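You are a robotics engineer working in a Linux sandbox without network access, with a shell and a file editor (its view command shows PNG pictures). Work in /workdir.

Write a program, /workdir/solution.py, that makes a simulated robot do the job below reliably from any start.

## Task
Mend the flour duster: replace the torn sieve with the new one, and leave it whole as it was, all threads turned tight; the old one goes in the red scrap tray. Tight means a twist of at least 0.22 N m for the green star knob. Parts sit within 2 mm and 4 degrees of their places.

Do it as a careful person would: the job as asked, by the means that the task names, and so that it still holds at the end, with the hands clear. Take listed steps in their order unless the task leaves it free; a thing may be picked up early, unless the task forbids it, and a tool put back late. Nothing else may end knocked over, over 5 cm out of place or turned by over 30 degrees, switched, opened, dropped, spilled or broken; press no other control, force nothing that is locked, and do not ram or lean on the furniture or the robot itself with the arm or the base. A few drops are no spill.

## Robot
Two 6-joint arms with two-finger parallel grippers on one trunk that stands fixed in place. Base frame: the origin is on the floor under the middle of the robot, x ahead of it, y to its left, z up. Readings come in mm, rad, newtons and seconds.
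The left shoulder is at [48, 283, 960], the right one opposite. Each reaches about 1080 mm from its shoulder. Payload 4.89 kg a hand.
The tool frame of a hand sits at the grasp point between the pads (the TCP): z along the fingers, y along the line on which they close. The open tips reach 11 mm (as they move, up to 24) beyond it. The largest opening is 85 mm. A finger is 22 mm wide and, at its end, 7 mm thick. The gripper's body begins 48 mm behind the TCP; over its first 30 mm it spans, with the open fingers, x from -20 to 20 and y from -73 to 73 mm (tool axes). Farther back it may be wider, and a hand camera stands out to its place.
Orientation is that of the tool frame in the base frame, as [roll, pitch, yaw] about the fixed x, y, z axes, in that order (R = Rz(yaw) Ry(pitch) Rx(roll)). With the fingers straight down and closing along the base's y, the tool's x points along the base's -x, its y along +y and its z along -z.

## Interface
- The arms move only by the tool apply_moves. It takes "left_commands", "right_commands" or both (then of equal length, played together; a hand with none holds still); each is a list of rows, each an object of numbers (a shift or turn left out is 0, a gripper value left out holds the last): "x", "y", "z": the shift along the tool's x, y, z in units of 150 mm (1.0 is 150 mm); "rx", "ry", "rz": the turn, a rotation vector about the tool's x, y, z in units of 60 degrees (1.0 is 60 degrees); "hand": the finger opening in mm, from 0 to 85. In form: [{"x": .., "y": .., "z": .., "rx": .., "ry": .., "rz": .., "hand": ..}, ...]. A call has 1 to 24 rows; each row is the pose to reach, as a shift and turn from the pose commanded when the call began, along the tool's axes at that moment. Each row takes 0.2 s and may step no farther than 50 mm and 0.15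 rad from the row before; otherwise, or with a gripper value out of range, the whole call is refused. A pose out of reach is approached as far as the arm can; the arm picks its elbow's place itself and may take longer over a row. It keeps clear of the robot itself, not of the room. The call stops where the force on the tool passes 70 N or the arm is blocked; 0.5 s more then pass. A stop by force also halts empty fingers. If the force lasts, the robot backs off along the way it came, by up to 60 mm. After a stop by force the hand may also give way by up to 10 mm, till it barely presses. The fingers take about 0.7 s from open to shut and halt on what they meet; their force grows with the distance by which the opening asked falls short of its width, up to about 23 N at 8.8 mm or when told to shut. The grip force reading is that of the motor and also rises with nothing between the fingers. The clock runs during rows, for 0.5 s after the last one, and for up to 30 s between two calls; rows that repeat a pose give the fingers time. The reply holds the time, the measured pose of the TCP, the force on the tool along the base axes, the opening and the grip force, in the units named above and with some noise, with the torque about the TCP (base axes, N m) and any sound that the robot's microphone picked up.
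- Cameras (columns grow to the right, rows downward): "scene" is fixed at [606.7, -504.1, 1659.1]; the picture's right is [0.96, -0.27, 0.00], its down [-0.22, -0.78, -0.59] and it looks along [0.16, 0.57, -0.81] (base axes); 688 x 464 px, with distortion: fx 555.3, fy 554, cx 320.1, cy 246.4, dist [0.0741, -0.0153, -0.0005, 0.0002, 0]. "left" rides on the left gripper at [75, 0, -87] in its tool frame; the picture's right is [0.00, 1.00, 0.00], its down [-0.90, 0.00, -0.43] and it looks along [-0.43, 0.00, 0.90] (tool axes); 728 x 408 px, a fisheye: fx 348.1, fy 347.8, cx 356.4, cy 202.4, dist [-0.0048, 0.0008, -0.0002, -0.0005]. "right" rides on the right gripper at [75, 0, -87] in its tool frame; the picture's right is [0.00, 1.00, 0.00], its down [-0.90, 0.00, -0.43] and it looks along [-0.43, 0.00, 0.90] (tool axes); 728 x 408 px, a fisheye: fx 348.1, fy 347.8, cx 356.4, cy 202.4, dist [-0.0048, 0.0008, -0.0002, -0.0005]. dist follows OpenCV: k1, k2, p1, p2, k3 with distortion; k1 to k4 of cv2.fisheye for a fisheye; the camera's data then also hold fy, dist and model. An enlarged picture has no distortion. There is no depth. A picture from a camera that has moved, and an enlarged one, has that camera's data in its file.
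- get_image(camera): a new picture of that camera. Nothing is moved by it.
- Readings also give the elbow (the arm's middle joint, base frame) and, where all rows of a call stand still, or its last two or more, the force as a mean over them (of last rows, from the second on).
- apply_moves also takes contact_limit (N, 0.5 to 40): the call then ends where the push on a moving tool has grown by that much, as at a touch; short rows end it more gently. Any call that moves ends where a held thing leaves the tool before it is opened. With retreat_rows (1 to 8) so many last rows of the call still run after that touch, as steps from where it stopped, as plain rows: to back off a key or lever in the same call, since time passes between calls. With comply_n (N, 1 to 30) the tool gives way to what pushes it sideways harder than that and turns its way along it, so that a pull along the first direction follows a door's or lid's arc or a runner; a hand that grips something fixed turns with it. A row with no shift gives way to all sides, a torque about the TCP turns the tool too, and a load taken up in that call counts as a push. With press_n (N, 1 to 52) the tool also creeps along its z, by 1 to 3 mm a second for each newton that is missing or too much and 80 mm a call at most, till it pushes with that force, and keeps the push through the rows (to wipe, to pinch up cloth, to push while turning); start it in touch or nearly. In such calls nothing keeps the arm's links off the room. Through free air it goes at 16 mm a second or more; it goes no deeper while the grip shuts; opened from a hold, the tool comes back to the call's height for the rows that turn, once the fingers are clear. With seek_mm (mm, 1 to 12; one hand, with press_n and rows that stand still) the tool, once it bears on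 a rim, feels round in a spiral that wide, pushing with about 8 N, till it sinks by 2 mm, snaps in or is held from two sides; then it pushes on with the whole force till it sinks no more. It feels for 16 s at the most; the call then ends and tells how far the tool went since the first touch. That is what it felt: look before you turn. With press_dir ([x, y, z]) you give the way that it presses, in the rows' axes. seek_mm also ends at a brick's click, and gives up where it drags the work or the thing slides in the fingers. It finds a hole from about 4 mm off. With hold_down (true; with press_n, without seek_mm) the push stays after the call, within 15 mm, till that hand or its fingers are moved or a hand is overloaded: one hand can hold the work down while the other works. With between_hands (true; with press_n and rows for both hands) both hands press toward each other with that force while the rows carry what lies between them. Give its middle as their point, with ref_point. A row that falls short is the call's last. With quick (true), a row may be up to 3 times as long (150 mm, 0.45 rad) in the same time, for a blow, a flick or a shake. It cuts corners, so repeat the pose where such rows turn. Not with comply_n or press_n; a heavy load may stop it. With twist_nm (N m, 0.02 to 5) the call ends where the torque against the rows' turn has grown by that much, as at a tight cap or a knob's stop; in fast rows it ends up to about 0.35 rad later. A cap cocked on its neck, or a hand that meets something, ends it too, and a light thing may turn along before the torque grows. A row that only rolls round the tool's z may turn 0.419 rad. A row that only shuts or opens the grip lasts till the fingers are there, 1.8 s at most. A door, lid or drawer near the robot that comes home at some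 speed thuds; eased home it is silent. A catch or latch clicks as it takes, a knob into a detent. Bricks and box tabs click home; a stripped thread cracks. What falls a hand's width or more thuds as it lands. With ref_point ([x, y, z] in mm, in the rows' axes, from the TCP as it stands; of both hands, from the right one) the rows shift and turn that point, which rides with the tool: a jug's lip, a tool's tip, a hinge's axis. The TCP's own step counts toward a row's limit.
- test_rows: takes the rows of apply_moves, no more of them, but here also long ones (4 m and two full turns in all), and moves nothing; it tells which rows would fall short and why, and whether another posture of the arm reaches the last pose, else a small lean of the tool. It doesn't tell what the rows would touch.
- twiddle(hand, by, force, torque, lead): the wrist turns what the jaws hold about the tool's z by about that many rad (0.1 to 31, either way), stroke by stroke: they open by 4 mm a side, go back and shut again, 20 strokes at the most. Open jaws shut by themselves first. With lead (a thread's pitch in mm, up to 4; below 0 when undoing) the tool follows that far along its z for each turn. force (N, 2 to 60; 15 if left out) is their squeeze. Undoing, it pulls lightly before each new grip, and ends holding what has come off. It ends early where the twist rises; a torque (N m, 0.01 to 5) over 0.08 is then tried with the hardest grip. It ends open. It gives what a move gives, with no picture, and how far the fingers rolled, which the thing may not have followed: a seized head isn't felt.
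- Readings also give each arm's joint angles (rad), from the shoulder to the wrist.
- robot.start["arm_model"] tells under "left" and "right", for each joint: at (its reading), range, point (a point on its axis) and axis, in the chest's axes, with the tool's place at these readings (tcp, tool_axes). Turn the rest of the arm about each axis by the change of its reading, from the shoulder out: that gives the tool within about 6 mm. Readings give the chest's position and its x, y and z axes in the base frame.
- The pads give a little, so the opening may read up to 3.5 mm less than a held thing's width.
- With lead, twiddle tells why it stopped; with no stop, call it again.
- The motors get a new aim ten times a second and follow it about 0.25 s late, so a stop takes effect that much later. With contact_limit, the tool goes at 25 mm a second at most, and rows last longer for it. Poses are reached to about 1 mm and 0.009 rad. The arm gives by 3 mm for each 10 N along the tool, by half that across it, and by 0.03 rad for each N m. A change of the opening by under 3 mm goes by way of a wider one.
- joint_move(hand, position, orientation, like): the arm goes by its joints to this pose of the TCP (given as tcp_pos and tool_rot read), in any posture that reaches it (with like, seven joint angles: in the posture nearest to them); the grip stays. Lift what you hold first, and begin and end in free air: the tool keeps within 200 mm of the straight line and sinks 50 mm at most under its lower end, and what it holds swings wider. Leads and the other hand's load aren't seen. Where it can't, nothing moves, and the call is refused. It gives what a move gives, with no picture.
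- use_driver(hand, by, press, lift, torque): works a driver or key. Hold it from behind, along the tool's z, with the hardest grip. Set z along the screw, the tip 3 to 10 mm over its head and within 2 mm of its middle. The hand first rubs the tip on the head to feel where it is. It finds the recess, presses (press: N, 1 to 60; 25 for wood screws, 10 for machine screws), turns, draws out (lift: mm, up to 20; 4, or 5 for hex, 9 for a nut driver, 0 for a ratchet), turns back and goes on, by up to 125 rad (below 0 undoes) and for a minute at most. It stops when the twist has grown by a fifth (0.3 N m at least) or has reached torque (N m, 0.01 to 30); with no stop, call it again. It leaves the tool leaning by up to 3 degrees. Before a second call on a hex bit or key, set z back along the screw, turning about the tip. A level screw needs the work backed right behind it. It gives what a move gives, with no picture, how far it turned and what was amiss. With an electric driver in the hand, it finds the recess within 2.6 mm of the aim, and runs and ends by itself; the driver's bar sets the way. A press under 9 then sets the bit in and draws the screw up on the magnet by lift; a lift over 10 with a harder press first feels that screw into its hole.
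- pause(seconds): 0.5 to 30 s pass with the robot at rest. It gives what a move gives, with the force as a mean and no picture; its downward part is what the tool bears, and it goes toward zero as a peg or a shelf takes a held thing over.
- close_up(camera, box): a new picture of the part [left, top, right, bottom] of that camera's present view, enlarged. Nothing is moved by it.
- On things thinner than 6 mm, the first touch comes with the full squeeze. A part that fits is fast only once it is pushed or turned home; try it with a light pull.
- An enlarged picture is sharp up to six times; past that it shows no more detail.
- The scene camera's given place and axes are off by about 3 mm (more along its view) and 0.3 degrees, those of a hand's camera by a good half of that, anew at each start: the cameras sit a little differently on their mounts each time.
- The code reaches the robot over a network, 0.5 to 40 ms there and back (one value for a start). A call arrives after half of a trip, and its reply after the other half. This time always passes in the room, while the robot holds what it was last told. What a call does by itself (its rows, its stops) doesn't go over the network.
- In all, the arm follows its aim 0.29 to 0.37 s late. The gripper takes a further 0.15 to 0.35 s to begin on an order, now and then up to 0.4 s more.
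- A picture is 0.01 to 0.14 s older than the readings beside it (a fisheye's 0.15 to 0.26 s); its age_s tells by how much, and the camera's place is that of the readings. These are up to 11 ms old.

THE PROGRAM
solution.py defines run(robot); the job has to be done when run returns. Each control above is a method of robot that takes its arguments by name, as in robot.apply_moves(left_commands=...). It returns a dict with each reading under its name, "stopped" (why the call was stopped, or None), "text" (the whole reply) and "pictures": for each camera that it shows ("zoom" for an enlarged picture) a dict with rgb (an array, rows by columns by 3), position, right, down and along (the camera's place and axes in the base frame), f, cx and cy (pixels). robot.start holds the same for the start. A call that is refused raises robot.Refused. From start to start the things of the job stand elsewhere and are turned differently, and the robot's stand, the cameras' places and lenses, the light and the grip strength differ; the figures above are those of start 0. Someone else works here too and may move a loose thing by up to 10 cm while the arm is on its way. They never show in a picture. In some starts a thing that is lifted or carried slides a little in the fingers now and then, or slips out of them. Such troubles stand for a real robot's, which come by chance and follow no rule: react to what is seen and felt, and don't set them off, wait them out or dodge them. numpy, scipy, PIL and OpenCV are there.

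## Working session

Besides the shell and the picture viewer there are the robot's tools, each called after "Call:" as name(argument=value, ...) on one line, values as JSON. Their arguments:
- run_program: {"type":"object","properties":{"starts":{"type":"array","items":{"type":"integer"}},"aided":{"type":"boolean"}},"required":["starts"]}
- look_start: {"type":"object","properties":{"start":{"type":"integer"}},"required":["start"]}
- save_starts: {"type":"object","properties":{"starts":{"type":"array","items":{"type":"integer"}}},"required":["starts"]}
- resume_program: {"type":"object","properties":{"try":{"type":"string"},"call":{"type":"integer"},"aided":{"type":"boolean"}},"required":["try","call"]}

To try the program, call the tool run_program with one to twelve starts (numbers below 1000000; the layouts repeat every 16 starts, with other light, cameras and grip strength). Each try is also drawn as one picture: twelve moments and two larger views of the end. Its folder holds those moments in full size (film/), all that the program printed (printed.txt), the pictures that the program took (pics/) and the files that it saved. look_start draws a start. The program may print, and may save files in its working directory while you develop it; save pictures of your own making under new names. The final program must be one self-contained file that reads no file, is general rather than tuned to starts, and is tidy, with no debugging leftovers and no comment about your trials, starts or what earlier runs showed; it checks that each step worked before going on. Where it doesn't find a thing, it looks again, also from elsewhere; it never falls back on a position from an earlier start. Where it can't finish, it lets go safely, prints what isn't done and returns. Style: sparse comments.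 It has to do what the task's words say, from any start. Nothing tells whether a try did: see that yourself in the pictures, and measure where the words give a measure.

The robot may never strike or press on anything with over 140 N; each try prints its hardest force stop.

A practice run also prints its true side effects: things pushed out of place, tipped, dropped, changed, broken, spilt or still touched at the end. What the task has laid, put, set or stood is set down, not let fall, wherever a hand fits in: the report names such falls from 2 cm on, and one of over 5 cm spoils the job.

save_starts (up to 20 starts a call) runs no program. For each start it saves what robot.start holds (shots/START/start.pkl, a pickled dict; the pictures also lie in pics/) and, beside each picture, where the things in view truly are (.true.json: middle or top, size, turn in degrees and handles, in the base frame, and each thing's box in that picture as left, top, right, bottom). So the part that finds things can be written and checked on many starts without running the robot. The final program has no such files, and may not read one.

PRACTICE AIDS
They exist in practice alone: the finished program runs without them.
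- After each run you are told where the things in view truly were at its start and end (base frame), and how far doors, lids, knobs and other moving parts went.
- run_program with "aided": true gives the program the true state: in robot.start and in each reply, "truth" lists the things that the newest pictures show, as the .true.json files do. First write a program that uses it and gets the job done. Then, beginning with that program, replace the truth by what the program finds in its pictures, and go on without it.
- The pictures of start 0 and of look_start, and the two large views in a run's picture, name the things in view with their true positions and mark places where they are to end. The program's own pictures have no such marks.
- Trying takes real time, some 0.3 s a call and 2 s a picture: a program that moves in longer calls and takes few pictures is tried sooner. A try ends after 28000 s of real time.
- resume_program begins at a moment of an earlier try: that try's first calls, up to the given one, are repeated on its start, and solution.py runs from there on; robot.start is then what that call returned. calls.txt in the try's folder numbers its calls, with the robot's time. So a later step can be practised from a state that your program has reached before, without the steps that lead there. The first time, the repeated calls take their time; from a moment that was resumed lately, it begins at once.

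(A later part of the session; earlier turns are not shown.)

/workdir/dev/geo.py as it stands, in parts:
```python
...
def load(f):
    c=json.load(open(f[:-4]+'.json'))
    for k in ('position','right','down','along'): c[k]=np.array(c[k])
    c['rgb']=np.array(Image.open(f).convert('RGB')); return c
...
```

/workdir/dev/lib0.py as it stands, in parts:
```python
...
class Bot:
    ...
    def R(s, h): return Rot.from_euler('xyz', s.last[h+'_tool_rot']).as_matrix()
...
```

Call:
run_program(starts=[1,2,3,5,7,9,11,12], aided=true)

```text
start 1: the program ran to its end; ended at 27 s after 18 calls; force stops 0; side effects: none; picture: runs/016_start1/film.png
truly, at the start (base frame, mm): flour duster middle [817.0, 107.0, 821.0], turned -119.0 degrees; new sieve middle [705.0, -219.0, 759.0], turned 111.0 degrees; duster cover middle [821.0, 105.0, 863.0], turned -119.0 degrees; green star knob middle [821.0, 105.0, 889.0], turned -119.0 degrees; red scrap tray top [920.0, -190.0, 753.0], turned -90.0 degrees
truly, at the end (base frame, mm): flour duster middle [817.0, 107.0, 821.0], turned -119.0 degrees; new sieve middle [705.0, -219.0, 759.0], turned 111.0 degrees; duster cover middle [821.0, 105.0, 863.0], turned -119.0 degrees; green star knob middle [821.0, 105.0, 889.0], turned -119.0 degrees; red scrap tray top [920.0, -190.0, 753.0], turned -90.0 degrees; yellow parts board middle [841.0, 30.0, 745.0], turned -90.0 degrees; flour duster leaflet middle [1137.0, 163.0, 873.0], turned -95.0 degrees; red scrap tray middle [920.0, -190.0, 762.0], turned -90.0 degrees
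 t 7.4 p [835.4, 105.7, 957.9] cmd [836. 105. 959.] r [3.141, 0.003, -3.138] F [0.2, 0.1, -0.9] [0.69, 0.35, 0.11] T [-0.03, 0.01, -0.01] open 85.3 0.1 stop  dt 1.1
 t 11.5 p [802.1, 147.3, 969.9] cmd [801.51 147.59 969.65] r [-3.141, -0.302, -1.141] F [-0.3, 0.1, 0.3] [0.0, -0.09, -0.02] T [0.04, -0.02, -0.01] open 85.3 0.0 stop  dt 2.6
 t 14.7 p [812.5, 94.7, 949.1] cmd [812.71  94.55 949.29] r [3.141, 0.351, -2.238] F [-0.1, 0.8, 0.1] [0.15, 0.18, 0.0] T [-0.01, -0.01, 0.0] open 85.3 0.1 stop  dt 2.0
   >> apply_moves ['left hand out of reach, approached as far as the arm can: row 12 (row 12: joint 3 at its end (1 is at the shoulder); short by 3.0 mm and 0.07 rad)']
 t 19.3 p [834.4, 76.9, 941.0] cmd [834.4  76.9 941. ] r [3.014, -0.202, 2.599] F [0.0, -0.1, -0.1] [0.19, 0.05, 0.3] T [-0.01, 0.0, -0.01] open 85.3 0.0 stop  dt 2.0
 t 22.8 p [828.5, 118.7, 988.6] cmd [828.65 118.08 988.98] r [-3.141, 0.249, 1.047] F [0.4, -0.7, 0.3] [-0.57, -0.09, 0.18] T [-0.03, 0.01, 0.02] open 85.3 0.1 stop  dt 2.8
 t 27.1 p [836.2, 104.4, 1008.5] cmd [ 836.  105. 1009.] r [-3.141, 0.0, 3.14] F [0.2, 0.5, 0.3] [0.27, -0.13, -0.17] T [0.02, 0.0, 0.01] open 85.3 0.1 stop  dt 3.4

start 2: the program ran to its end; ended at 26 s after 17 calls; force stops 0; side effects: none; picture: runs/016_start2/film.png
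truly, at the start (base frame, mm): flour duster middle [772.0, 149.0, 821.0], turned -59.0 degrees; new sieve middle [672.0, -56.0, 759.0], turned -120.0 degrees; duster cover middle [776.0, 152.0, 863.0], turned -59.0 degrees; green star knob middle [776.0, 152.0, 889.0], turned -59.0 degrees; red scrap tray top [878.0, -131.0, 753.0], turned -90.0 degrees
truly, at the end (base frame, mm): flour duster middle [772.0, 149.0, 821.0], turned -59.0 degrees; new sieve middle [672.0, -56.0, 759.0], turned -120.0 degrees; duster cover middle [776.0, 152.0, 863.0], turned -59.0 degrees; green star knob middle [776.0, 152.0, 889.0], turned -59.0 degrees; red scrap tray top [878.0, -131.0, 753.0], turned -90.0 degrees; yellow parts board middle [797.0, 89.0, 745.0], turned -90.0 degrees; flour duster leaflet middle [1119.0, 60.0, 873.0], turned -92.0 degrees; red scrap tray middle [878.0, -131.0, 762.0], turned -90.0 degrees
 t 7.8 p [792.0, 151.3, 959.2] cmd [791. 152. 959.] r [3.142, 0.0, -3.138] F [-0.4, 0.2, -0.3] [0.54, 0.15, -0.41] T [0.03, 0.0, 0.02] open 85.4 0.1 stop  dt 2.4
 t 11.9 p [756.0, 194.2, 969.1] cmd [756.51 194.59 969.65] r [-3.138, -0.304, -1.145] F [0.5, 0.5, -0.6] [-0.26, -0.01, 0.22] T [0.01, 0.02, 0.0] open 85.4 0.1 stop  dt 5.2
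 t 15.0 p [767.2, 141.1, 949.0] cmd [767.71 141.55 949.29] r [-3.138, 0.349, -2.238] F [-0.4, -0.2, -0.3] [0.11, 0.17, -0.01] T [-0.01, 0.0, 0.01] open 85.4 0.1 stop  dt 2.6
 t 19.1 p [798.6, 117.0, 938.4] cmd [798.43 117.06 939.01] r [3.14, -0.353, 2.143] F [1.1, -0.1, -0.9] [0.03, 0.21, -0.01] T [-0.01, -0.02, 0.0] open 85.4 0.1 stop  dt 3.8
 t 21.9 p [784.1, 164.6, 988.3] cmd [783.65 165.08 988.98] r [3.14, 0.246, 1.044] F [-0.6, -0.3, 0.4] [-0.07, -0.28, 0.11] T [0.01, 0.0, 0.02] open 85.4 0.0 stop  dt 2.7
 t 26.2 p [790.7, 151.6, 1009.1] cmd [ 791.  152. 1009.] r [-3.14, 0.004, -3.14] F [-0.6, -0.4, -0.8] [0.08, -0.21, 0.13] T [0.01, -0.04, 0.01] open 85.4 0.1 stop  dt 5.5

start 3: the program ran to its end; ended at 27 s after 18 calls; force stops 0; side effects: none; picture: runs/016_start3/film.png
truly, at the start (base frame, mm): flour duster middle [839.0, 115.0, 821.0], turned -47.0 degrees; new sieve middle [769.0, -178.0, 759.0], turned -77.0 degrees; duster cover middle [843.0, 118.0, 863.0], turned -47.0 degrees; green star knob middle [843.0, 118.0, 889.0], turned -47.0 degrees; red scrap tray top [925.0, -125.0, 753.0], turned -90.0 degrees
truly, at the end (base frame, mm): flour duster middle [839.0, 115.0, 821.0], turned -47.0 degrees; new sieve middle [769.0, -178.0, 759.0], turned -77.0 degrees; duster cover middle [843.0, 118.0, 863.0], turned -47.0 degrees; green star knob middle [843.0, 118.0, 889.0], turned -47.0 degrees; red scrap tray top [925.0, -125.0, 753.0], turned -90.0 degrees; yellow parts board middle [845.0, 95.0, 745.0], turned -90.0 degrees; flour duster leaflet middle [1142.0, 2.0, 873.0], turned -87.0 degrees; red scrap tray middle [925.0, -125.0, 762.0], turned -90.0 degrees
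 t 7.6 p [857.3, 114.4, 961.5] cmd [858. 118. 959.] r [3.14, 0.002, -3.14] F [0.1, 0.4, -0.5] [0.13, 0.13, -0.29] T [0.0, 0.02, 0.0] open 85.4 0.1 stop  dt 0.9
 t 11.7 p [823.6, 159.5, 970.6] cmd [823.51 160.59 969.65] r [3.138, -0.3, -1.139] F [-0.5, 0.6, -0.4] [0.0, -0.29, 0.19] T [0.02, 0.02, 0.02] open 85.4 0.0 stop  dt 2.4
 t 14.7 p [834.4, 107.2, 949.1] cmd [834.71 107.55 949.29] r [-3.141, 0.348, -2.243] F [0.5, -0.4, -0.1] [0.26, 0.11, 0.03] T [0.03, 0.01, -0.03] open 85.4 0.0 stop  dt 2.0
   >> apply_moves ['left hand out of reach, approached as far as the arm can: row 11 (row 11: joint 3 at its end (1 is at the shoulder); short by 4.0 mm and 0.122 rad)']
 t 19.3 p [853.3, 91.9, 942.5] cmd [853.3  91.9 942.5] r [2.985, -0.136, 2.772] F [-0.5, 0.4, -0.3] [-0.11, 0.09, -0.08] T [-0.01, 0.03, 0.01] open 85.4 0.1 stop  dt 2.0
 t 22.9 p [851.1, 130.2, 988.5] cmd [850.65 131.08 988.98] r [3.14, 0.248, 1.042] F [0.3, 0.2, 0.2] [-0.05, 0.19, 0.04] T [0.01, 0.01, -0.01] open 85.4 0.0 stop  dt 2.9
 t 27.2 p [858.4, 117.8, 1008.0] cmd [ 858.  118. 1009.] r [3.14, 0.004, 3.14] F [0.0, 0.1, 0.7] [0.17, 0.12, -0.24] T [-0.03, 0.01, 0.02] open 85.4 0.0 stop  dt 3.4

start 5: the program ran to its end; ended at 28 s after 17 calls; force stops 0; side effects: none; picture: runs/016_start5/film.png
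truly, at the start (base frame, mm): flour duster middle [841.0, 251.0, 821.0], turned -137.0 degrees; new sieve middle [766.0, 22.0, 759.0], turned -110.0 degrees; duster cover middle [845.0, 247.0, 863.0], turned -137.0 degrees; green star knob middle [845.0, 247.0, 889.0], turned -137.0 degrees; red scrap tray top [920.0, -56.0, 753.0], turned -91.0 degrees
truly, at the end (base frame, mm): flour duster middle [841.0, 251.0, 821.0], turned -137.0 degrees; new sieve middle [766.0, 22.0, 759.0], turned -110.0 degrees; duster cover middle [845.0, 247.0, 863.0], turned -137.0 degrees; green star knob middle [845.0, 247.0, 889.0], turned -137.0 degrees; red scrap tray top [920.0, -56.0, 753.0], turned -91.0 degrees; yellow parts board middle [843.0, 165.0, 745.0], turned -91.0 degrees; flour duster leaflet middle [1171.0, 275.0, 873.0], turned -93.0 degrees; red scrap tray middle [920.0, -56.0, 762.0], turned -91.0 degrees
 t 9.2 p [859.1, 247.1, 959.5] cmd [860. 247. 959.] r [-3.14, -0.002, 3.138] F [-0.1, 0.2, 0.2] [0.2, 0.22, -0.07] T [0.01, 0.01, -0.02] open 85.4 0.1 stop  dt 2.5
 t 13.3 p [824.6, 290.1, 969.4] cmd [825.51 289.59 969.65] r [-3.14, -0.302, -1.14] F [-0.4, 0.4, -0.2] [0.07, 0.13, 0.14] T [0.02, -0.02, 0.01] open 85.4 0.0 stop  dt 4.2
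 t 16.4 p [835.3, 236.2, 949.8] cmd [836.71 236.55 949.29] r [3.14, 0.349, -2.241] F [0.7, -0.3, 0.7] [0.12, 0.11, 0.15] T [-0.05, -0.01, 0.03] open 85.4 0.1 stop  dt 2.9
 t 20.6 p [864.2, 211.9, 938.5] cmd [867.43 212.06 939.01] r [3.137, -0.346, 2.14] F [0.2, -0.1, 0.2] [-0.43, 0.45, 0.27] T [-0.01, 0.0, -0.01] open 85.4 0.1 stop  dt 4.6
 t 23.5 p [853.0, 259.9, 988.9] cmd [852.65 260.08 988.98] r [3.138, 0.253, 1.04] F [-0.3, -0.1, -0.5] [-0.37, -0.26, 0.08] T [-0.01, -0.01, -0.02] open 85.4 0.0 stop  dt 4.3
 t 27.8 p [858.8, 246.9, 1009.0] cmd [ 860.  247. 1009.] r [3.139, 0.004, 3.136] F [-0.6, -0.5, 0.3] [-0.31, 0.23, -0.08] T [0.02, -0.01, 0.0] open 85.4 0.1 stop  dt 4.9

start 7: the program ran to its end; ended at 26 s after 17 calls; force stops 0; side effects: none; picture: runs/016_start7/film.png
truly, at the start (base frame, mm): flour duster middle [726.0, 154.0, 821.0], turned -94.0 degrees; new sieve middle [684.0, -187.0, 759.0], turned 0.0 degrees; duster cover middle [731.0, 153.0, 863.0], turned -94.0 degrees; green star knob middle [731.0, 153.0, 889.0], turned -94.0 degrees; red scrap tray top [877.0, -154.0, 753.0], turned -90.0 degrees
truly, at the end (base frame, mm): flour duster middle [726.0, 154.0, 821.0], turned -94.0 degrees; new sieve middle [684.0, -187.0, 759.0], turned 0.0 degrees; duster cover middle [731.0, 153.0, 863.0], turned -94.0 degrees; green star knob middle [731.0, 153.0, 889.0], turned -94.0 degrees; red scrap tray top [877.0, -154.0, 753.0], turned -90.0 degrees; yellow parts board middle [799.0, 67.0, 745.0], turned -90.0 degrees; flour duster leaflet middle [1100.0, 160.0, 873.0], turned -90.0 degrees; red scrap tray middle [877.0, -154.0, 762.0], turned -90.0 degrees
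 t 7.6 p [745.2, 150.9, 958.1] cmd [746. 153. 959.] r [3.136, 0.0, 3.142] F [0.8, -0.9, -0.1] [0.65, 0.36, 0.13] T [0.03, 0.0, -0.04] open 85.3 0.1 stop  dt 3.8
 t 11.6 p [711.2, 196.5, 969.0] cmd [711.51 195.59 969.65] r [3.141, -0.3, -1.143] F [0.2, 0.1, 0.2] [0.24, 0.15, 0.13] T [0.02, 0.0, -0.01] open 85.3 0.1 stop  dt 4.8
 t 14.7 p [723.3, 143.0, 949.1] cmd [722.71 142.55 949.29] r [3.14, 0.354, -2.243] F [0.4, -0.2, -0.1] [0.17, 0.04, 0.01] T [0.03, 0.05, -0.03] open 85.3 0.1 stop  dt 2.9
 t 18.8 p [753.3, 117.8, 938.6] cmd [753.43 118.06 939.01] r [-3.142, -0.351, 2.14] F [-0.1, -1.0, 0.0] [-0.06, 0.31, 0.1] T [0.0, -0.03, -0.01] open 85.3 0.2 stop  dt 3.8
 t 21.6 p [739.2, 165.0, 988.8] cmd [738.65 166.08 988.98] r [3.138, 0.25, 1.044] F [0.2, -0.5, -0.3] [-0.08, -0.18, -0.04] T [0.02, -0.02, 0.0] open 85.3 0.1 stop  dt 3.2
 t 25.9 p [745.6, 152.9, 1009.0] cmd [ 746.  153. 1009.] r [3.138, 0.0, -3.142] F [-0.3, 1.5, -0.3] [-0.29, -0.01, -0.05] T [0.03, 0.01, -0.02] open 85.3 0.2 stop  dt 5.9

start 9: the program ran to its end; ended at 28 s after 17 calls; force stops 0; side effects: none; picture: runs/016_start9/film.png
truly, at the start (base frame, mm): flour duster middle [826.0, 305.0, 821.0], turned -94.0 degrees; new sieve middle [670.0, 146.0, 759.0], turned -88.0 degrees; duster cover middle [831.0, 305.0, 863.0], turned -94.0 degrees; green star knob middle [831.0, 305.0, 889.0], turned -94.0 degrees; red scrap tray top [875.0, 25.0, 753.0], turned -90.0 degrees
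truly, at the end (base frame, mm): flour duster middle [826.0, 305.0, 821.0], turned -94.0 degrees; new sieve middle [670.0, 146.0, 759.0], turned -88.0 degrees; duster cover middle [831.0, 305.0, 863.0], turned -94.0 degrees; green star knob middle [831.0, 305.0, 889.0], turned -94.0 degrees; red scrap tray top [875.0, 25.0, 753.0], turned -90.0 degrees; yellow parts board middle [795.0, 245.0, 745.0], turned -90.0 degrees; flour duster leaflet middle [1108.0, 220.0, 873.0], turned -92.0 degrees; red scrap tray middle [875.0, 25.0, 762.0], turned -90.0 degrees
 t 9.1 p [846.2, 304.9, 956.1] cmd [846. 305. 959.] r [-3.138, 0.002, 3.142] F [-0.3, 0.5, -0.6] [0.39, 0.59, -0.53] T [0.01, 0.0, 0.03] open 85.1 0.0 stop  dt 2.1
 t 13.1 p [811.3, 346.8, 970.4] cmd [811.51 347.59 969.65] r [3.138, -0.297, -1.141] F [0.1, -0.5, 0.1] [0.02, -0.22, 0.07] T [0.01, 0.02, -0.02] open 85.1 0.1 stop  dt 4.9
 t 16.2 p [822.1, 292.6, 949.6] cmd [822.71 294.55 949.29] r [-3.142, 0.345, -2.243] F [-0.3, 0.5, -0.8] [-0.27, 0.15, 0.0] T [0.0, 0.03, -0.02] open 85.1 0.0 stop  dt 3.6
 t 20.3 p [853.1, 269.2, 939.4] cmd [853.43 270.06 939.01] r [3.136, -0.349, 2.145] F [-0.3, 0.1, 0.6] [-0.32, 0.22, 0.06] T [0.01, -0.02, 0.02] open 85.1 0.0 stop  dt 3.9
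 t 23.2 p [839.1, 317.7, 989.2] cmd [838.65 318.08 988.98] r [3.14, 0.25, 1.044] F [0.5, -0.1, -0.2] [-0.3, 0.02, 0.31] T [0.02, 0.01, 0.01] open 85.1 0.1 stop  dt 4.4
 t 27.5 p [846.5, 304.8, 1008.3] cmd [ 846.  305. 1009.] r [-3.138, -0.002, 3.142] F [0.0, -0.5, 0.1] [-0.1, 0.04, 0.15] T [-0.01, -0.02, 0.04] open 85.1 0.0 stop  dt 4.9

start 11: the program ran to its end; ended at 27 s after 17 calls; force stops 0; side effects: none; picture: runs/016_start11/film.png
truly, at the start (base frame, mm): flour duster middle [767.0, 272.0, 821.0], turned -80.0 degrees; new sieve middle [667.0, -73.0, 759.0], turned 57.0 degrees; duster cover middle [772.0, 273.0, 863.0], turned -80.0 degrees; green star knob middle [772.0, 273.0, 889.0], turned -80.0 degrees; red scrap tray top [881.0, -47.0, 753.0], turned -90.0 degrees; red scrap tray middle [881.0, -47.0, 762.0], turned -90.0 degrees
truly, at the end (base frame, mm): flour duster middle [767.0, 272.0, 821.0], turned -80.0 degrees; new sieve middle [667.0, -73.0, 759.0], turned 57.0 degrees; duster cover middle [772.0, 273.0, 863.0], turned -80.0 degrees; green star knob middle [772.0, 273.0, 889.0], turned -80.0 degrees; red scrap tray top [881.0, -47.0, 753.0], turned -90.0 degrees; yellow parts board middle [801.0, 173.0, 745.0], turned -90.0 degrees; flour duster leaflet middle [1097.0, 271.0, 873.0], turned -94.0 degrees; red scrap tray middle [881.0, -47.0, 762.0], turned -90.0 degrees
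 t 8.5 p [787.2, 274.9, 959.1] cmd [787. 273. 959.] r [-3.136, 0.0, -3.138] F [0.6, 0.7, 0.2] [0.74, -0.05, -0.55] T [0.0, 0.01, 0.0] open 85.2 0.1 stop  dt 1.1
 t 12.5 p [752.9, 315.4, 970.3] cmd [752.51 315.59 969.65] r [-3.138, -0.298, -1.145] F [0.3, -0.1, 0.4] [0.24, 0.1, -0.03] T [0.0, 0.01, 0.0] open 85.2 0.0 stop  dt 2.8
 t 15.6 p [763.8, 262.6, 950.8] cmd [763.71 262.55 949.29] r [-3.14, 0.35, -2.243] F [-0.1, -0.5, 0.6] [0.13, 0.02, 0.06] T [-0.01, 0.02, 0.02] open 85.2 0.1 stop  dt 2.1
 t 19.7 p [794.3, 238.0, 938.9] cmd [794.43 238.06 939.01] r [3.138, -0.349, 2.145] F [-0.6, -0.3, -0.9] [-0.24, 0.13, -0.25] T [-0.02, 0.02, 0.05] open 85.2 0.1 stop  dt 2.9
 t 22.5 p [778.7, 285.7, 989.4] cmd [779.65 286.08 988.98] r [-3.138, 0.248, 1.047] F [0.0, -0.7, 0.0] [0.01, 0.1, 0.16] T [0.0, 0.05, 0.04] open 85.2 0.0 stop  dt 2.2
 t 26.8 p [787.1, 272.0, 1009.3] cmd [ 787.  273. 1009.] r [-3.14, 0.002, 3.14] F [0.0, 0.4, -0.4] [0.04, 0.46, 0.12] T [0.01, 0.03, 0.03] open 85.2 0.0 stop  dt 3.4

start 12: the program ran to its end; ended at 28 s after 18 calls; force stops 0; side effects: none; picture: runs/016_start12/film.png
truly, at the start (base frame, mm): flour duster middle [896.0, 314.0, 821.0], turned -110.0 degrees; new sieve middle [783.0, 24.0, 759.0], turned -168.0 degrees; duster cover middle [901.0, 312.0, 863.0], turned -110.0 degrees; green star knob middle [901.0, 312.0, 889.0], turned -110.0 degrees; red scrap tray top [973.0, 16.0, 753.0], turned -90.0 degrees
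truly, at the end (base frame, mm): flour duster middle [896.0, 314.0, 821.0], turned -110.0 degrees; new sieve middle [783.0, 24.0, 759.0], turned -168.0 degrees; duster cover middle [901.0, 312.0, 863.0], turned -110.0 degrees; green star knob middle [901.0, 312.0, 889.0], turned -110.0 degrees; red scrap tray top [973.0, 16.0, 753.0], turned -90.0 degrees; yellow parts board middle [891.0, 235.0, 745.0], turned -90.0 degrees; flour duster leaflet middle [1217.0, 229.0, 873.0], turned -94.0 degrees; red scrap tray middle [973.0, 16.0, 762.0], turned -90.0 degrees
 t 8.8 p [915.7, 312.3, 958.9] cmd [916. 312. 959.] r [-3.142, 0.0, 3.141] F [-0.1, 0.8, -0.4] [0.16, 0.13, -0.36] T [-0.03, 0.01, -0.01] open 85.0 0.1 stop  dt 1.1
 t 12.8 p [881.5, 355.0, 970.1] cmd [881.51 354.59 969.65] r [3.14, -0.298, -1.138] F [0.4, 0.2, -0.8] [-0.18, 0.15, 0.15] T [-0.03, 0.02, -0.02] open 85.0 0.1 stop  dt 2.6
 t 15.9 p [892.9, 301.8, 949.5] cmd [892.71 301.55 949.29] r [3.138, 0.353, -2.243] F [0.0, 0.6, 0.3] [-0.01, 0.12, -0.08] T [-0.01, 0.0, 0.02] open 85.0 0.1 stop  dt 2.1
   >> apply_moves ['left hand out of reach, approached as far as the arm can: row 12 (row 12: joint 3 at its end (1 is at the shoulder); short by 5.0 mm and 0.14 rad)']
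 t 20.5 p [913.3, 284.7, 941.5] cmd [913.3 284.7 941.5] r [3.0, -0.176, 2.663] F [-0.1, 0.5, -0.5] [-0.11, 0.09, 0.31] T [0.0, -0.02, 0.01] open 85.0 0.1 stop  dt 1.9
 t 24.1 p [907.0, 324.7, 988.4] cmd [908.65 325.08 988.98] r [3.137, 0.248, 1.044] F [-0.8, 0.3, 0.4] [-0.48, -0.33, 0.18] T [-0.02, 0.01, -0.02] open 85.0 0.0 stop  dt 3.0
 t 28.3 p [915.5, 311.9, 1008.2] cmd [ 916.  312. 1009.] r [-3.141, 0.003, 3.136] F [-0.1, 0.6, -0.1] [0.06, 0.1, 0.03] T [-0.02, 0.01, -0.02] open 85.0 0.1 stop  dt 3.6
```

```bash
cd /workdir; ls -d runs/*; find . -name cal.pkl -printf '%p %TT\n'
```

```text
runs/002_start0
runs/003_start0
runs/004_start0
runs/005_start0
runs/006_start0
runs/007_start0
runs/008_start0
runs/009_start0
runs/010_start0
runs/011_start0
runs/012_start0
runs/013_start0
runs/014_start0
runs/015_start0
runs/016_start1
runs/016_start11
runs/016_start12
runs/016_start2
runs/016_start3
runs/016_start5
runs/016_start7
runs/016_start9
./runs/016_start3/cal.pkl 19:29:04.3150426800
./runs/016_start2/cal.pkl 19:29:57.9550402710
./runs/016_start12/cal.pkl 19:29:04.9230426530
./runs/016_start5/cal.pkl 19:30:03.1670400370
./runs/016_start11/cal.pkl 19:29:04.5430426700
./runs/016_start7/cal.pkl 19:29:58.1870402610
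./runs/016_start1/cal.pkl 19:29:04.5710426690
./runs/016_start9/cal.pkl 19:30:01.1230401290
```

```bash
cd /workdir; cat > /tmp/v.py <<'EOF'
import pickle, numpy as np, glob
from PIL import Image
ims=[];z=[]
for s in [1,3,5,7,9,12]:
    o=pickle.load(open(f'/workdir/runs/016_start{s}/cal.pkl','rb'))
    ims.append(np.hstack([o['s1']['rgb'],o['s2']['rgb']]))
    if s in (1,5,9): z.append(np.hstack([np.array(Image.fromarray(c[0]['rgb']).resize((260,260))) for c in o['cal']]))
Image.fromarray(np.vstack(ims[:4])).resize((1200,1345)).save('/tmp/a.png')
Image.fromarray(np.vstack(z)).save('/tmp/b.png')
EOF
python3 /tmp/v.py
```

```text
(no output)
```

View /tmp/a.png

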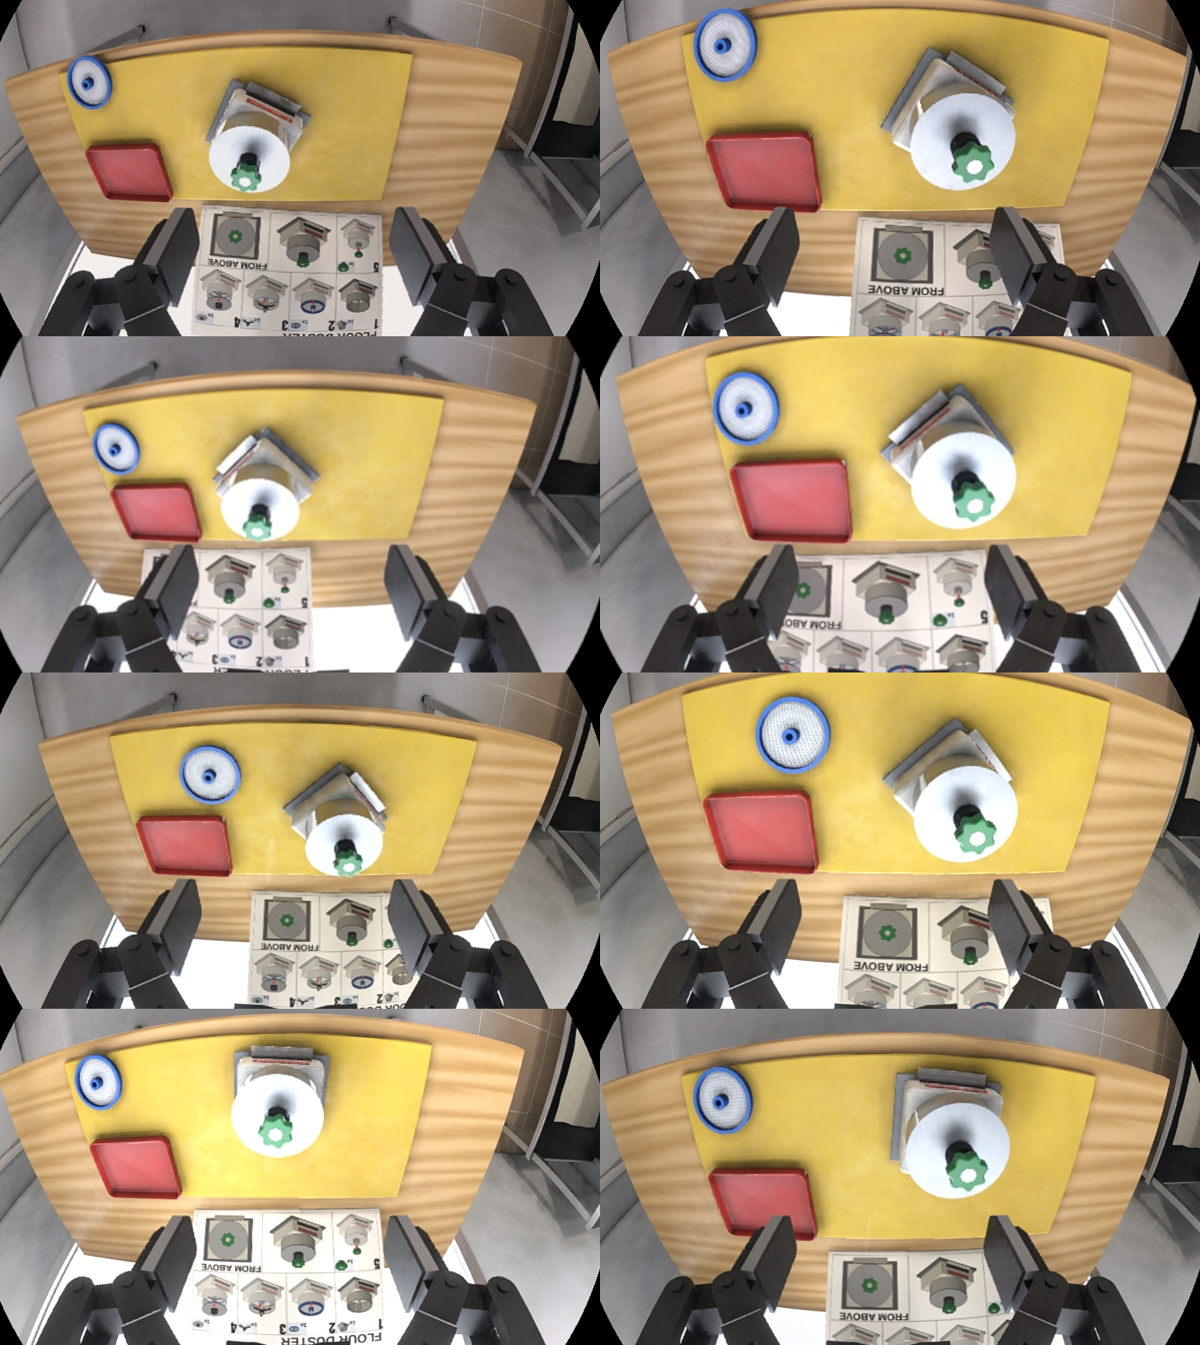

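View /tmp/b.png

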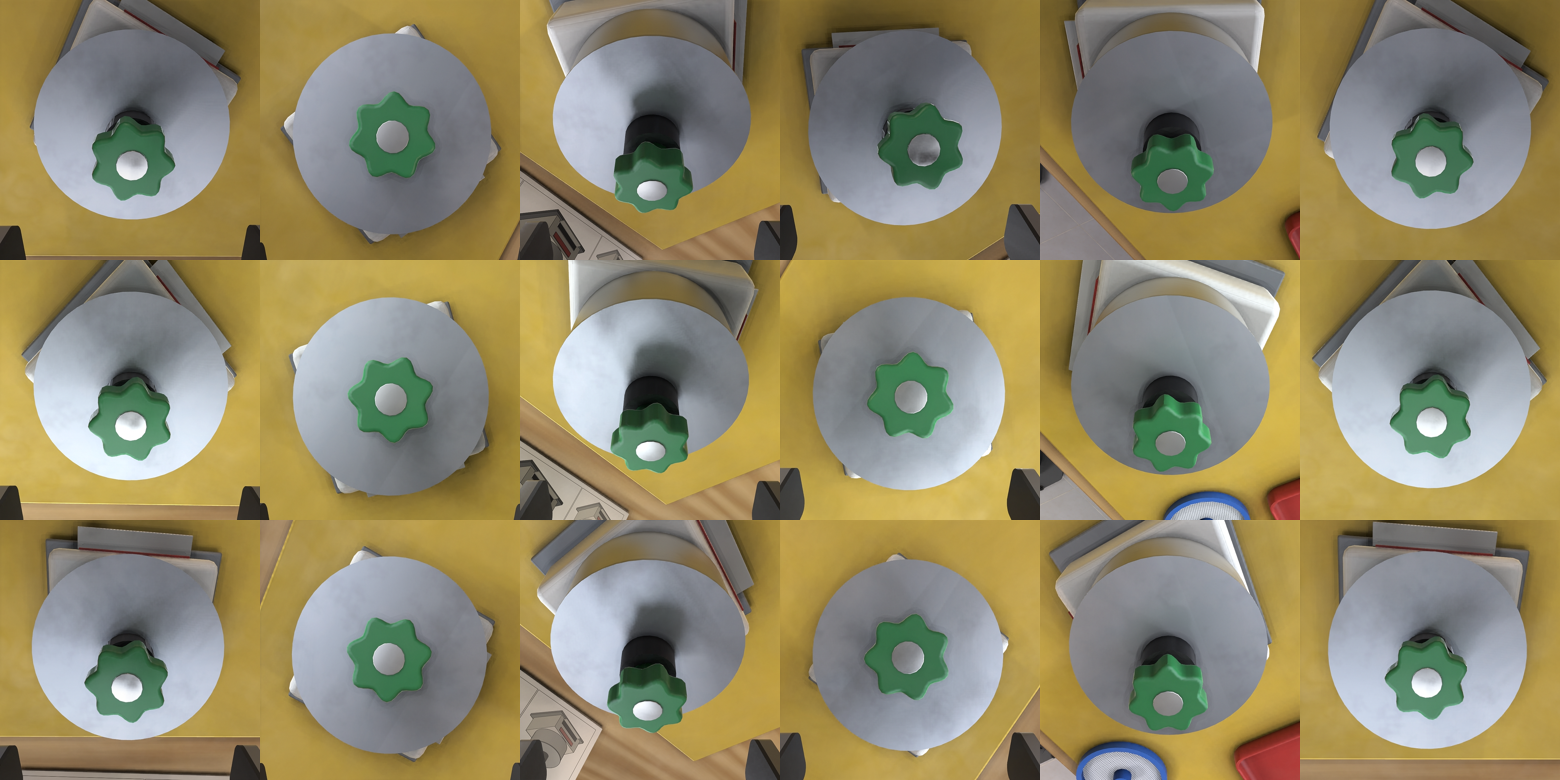

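```bash
cd /workdir; cat > dev/vis0.py <<'EOF'
import numpy as np, cv2
from scipy.optimize import least_squares
from scipy.spatial.transform import Rotation as Rot
from scipy.ndimage import gaussian_filter1d
np.set_printoptions(precision=2, suppress=True, linewidth=170)
UP=np.array([0,0,1.])
class View:
    def __init__(self, pic, fix=np.zeros(6)):
        self.pic = pic
        self.rgb = np.asarray(pic['rgb'], np.float32)
        self.f = np.array([pic['f'], pic.get('fy', pic['f'])])
        self.c = np.array([pic['cx'], pic['cy']])
        self.dist = pic['dist'] if pic.get('model') == 'fisheye' else None
        self.p0 = np.array(pic['position'], float)
        self.R0 = Rot.from_matrix(np.column_stack([pic['right'], pic['down'], pic['along']])).as_matrix()
        self.correct(fix)
    def correct(self, fix):
        self.p = self.p0 + self.R0 @ fix[:3]
        self.R = self.R0 @ Rot.from_rotvec(fix[3:] / 1000).as_matrix()
    def project(self, points):
        d = (np.asarray(points, float) - self.p) @ self.R
        if self.dist is None:
            return d[..., :2] / np.maximum(d[..., 2:], 1e-3) * self.f + self.c
        r = np.maximum(np.hypot(d[..., 0], d[..., 1]), 1e-9)
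        a = np.arctan2(r, d[..., 2])
        a = a * (1 + sum(k * a ** (2 * i + 2) for i, k in enumerate(self.dist)))
        return d[..., :2] * (a / r)[..., None] * self.f + self.c
    def colours(self, points):
        uv = self.project(points).astype(np.float32)
        return cv2.remap(self.rgb, uv[..., 0], uv[..., 1], cv2.INTER_LINEAR, borderValue=(np.nan,)*3)
def ring_rays(view, centre, radius, width, frame=np.eye(3), n=96):
    a = np.arange(n) * 2 * np.pi / n
    out = np.cos(a)[:, None] * frame[:, 0] + np.sin(a)[:, None] * frame[:, 1]
    px = np.linalg.norm(centre - view.p) / view.f[0]
    step = px / 2
    m = int(width / step) + 6
    s = radius + step * np.arange(-m, m + 1)
    col = view.colours(centre + out[:, None] * s[None, :, None])
    g = np.linalg.norm(gaussian_filter1d(np.sqrt(np.maximum(col,0) + 10), 2.0, axis=1, order=1), axis=2)[:, 5:-5]
    ok = np.isfinite(g).all(1)
    g = np.nan_to_num(g)
    k = g.argmax(1); i = np.arange(n)
    ok &= (k > 0) & (k < g.shape[1] - 1) & (g[i, k] > 0.06)
    k = np.clip(k, 1, g.shape[1] - 2)
    l, c, r = g[i, k - 1], g[i, k], g[i, k + 1]
    at = s[5 + k] + step * 0.5 * (l - r) / np.minimum(l - 2 * c + r, -1e-9)
    P = (centre + out * at[:, None])[ok]
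    return (P - view.p) @ view.R
def ring_miss(view, rays, centre, radius, normal=UP):
    d = rays @ view.R.T
    P = view.p + d * ((centre - view.p) @ normal / (d @ normal))[:, None]
    return np.linalg.norm(P - centre, axis=1) - radius
EOF
cat > /tmp/cal.py <<'EOF'
import sys,pickle; sys.path.insert(0,'/workdir/dev')
from vis0 import *
for s in [1,2,3,5,7,9,11,12]:
    o=pickle.load(open(f'/workdir/runs/016_start{s}/cal.pkl','rb'))
    k=np.array(o['truth']['green star knob']['centre']); 
    V=[View(c[0]) for c in o['cal']]
    x=np.r_[np.zeros(6),k[:2],858, 61,7.5,45]
    for w in (6,3,1.2,0.8):
        obs=[]
        for v in V:
            v.correct(x[:6]); obs.append((v,ring_rays(v,x[6:9],x[9],w),ring_rays(v,x[6:9]+UP*x[11],x[10],min(w,3.5),n=48)))
        def res(x,parts=False):
            r=[]
            for v,a,b in obs:
                v.correct(x[:6]); r+= [ring_miss(v,a,x[6:9],x[9]),ring_miss(v,b,x[6:9]+UP*x[11],x[10])]
            if parts: return r
            return np.concatenate(r+[x[:6]/np.array([2,2,2,3,3,3])*0.3])
        x=least_squares(res,x,loss='cauchy',f_scale=max(0.1,w/8)).x
    r=res(x,True)
    print(s,'fix',x[:6],'axis',x[6:9]-[*k[:2],0],x[9:],'mad',np.array([np.median(abs(a)) for a in r]))
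EOF
python3 /tmp/cal.py
```

```text
1 fix [-0.79  0.63  1.16  0.39  3.47 -0.14] axis [ -0.17   0.22 858.39] [61.34  7.87 45.89] mad [0.07 0.07 0.05 0.1  0.23 0.07 0.05 0.06 0.06 0.17 0.08 0.09]
2 fix [ 1.41  0.64  3.15 -0.7  -4.32  3.56] axis [  1.    -0.67 857.98] [60.95  7.83 45.62] mad [0.08 0.11 0.07 0.06 0.05 0.05 0.03 0.05 0.23 0.24 0.06 0.08]
3 fix [ 1.85 -0.   -0.68  2.19 -4.45 -0.06] axis [ -0.15   1.05 859.08] [60.83  7.81 45.92] mad [0.16 0.09 0.05 0.07 0.33 0.62 0.04 0.06 0.07 0.09 0.07 0.13]
5 fix [-0.62  0.5   0.35  0.72 -0.16 -1.56] axis [ -0.41  -0.47 858.5 ] [60.84  7.81 45.44] mad [0.13 0.2  0.04 0.09 0.15 0.12 0.06 0.08 0.08 0.08 0.07 0.11]
7 fix [1.04 0.27 1.64 0.99 4.91 1.27] axis [ -0.11  -0.52 858.66] [60.59  7.79 45.15] mad [0.12 0.16 0.06 0.06 0.21 0.13 0.04 0.05 0.05 0.07 0.04 0.08]
9 fix [ 1.57 -0.65 -0.86 -1.01 -1.64  3.02] axis [ -0.68  -0.31 858.23] [60.93  7.84 45.66] mad [0.3  0.36 0.08 0.06 0.06 0.19 0.04 0.06 0.05 0.04 0.03 0.09]
11 fix [ 1.    0.78  0.98  0.27 -2.65 -0.66] axis [  0.65  -0.12 858.2 ] [60.93  7.83 45.6 ] mad [0.13 0.1  0.04 0.06 0.11 0.09 0.03 0.05 0.08 0.05 0.06 0.1 ]
12 fix [-0.61  0.19  0.18 -1.35  4.31 -0.08] axis [ -0.34  -0.2  858.43] [61.05  7.84 45.47] mad [0.07 0.06 0.25 0.37 0.18 0.06 0.04 0.11 0.07 0.13 0.07 0.06]
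```

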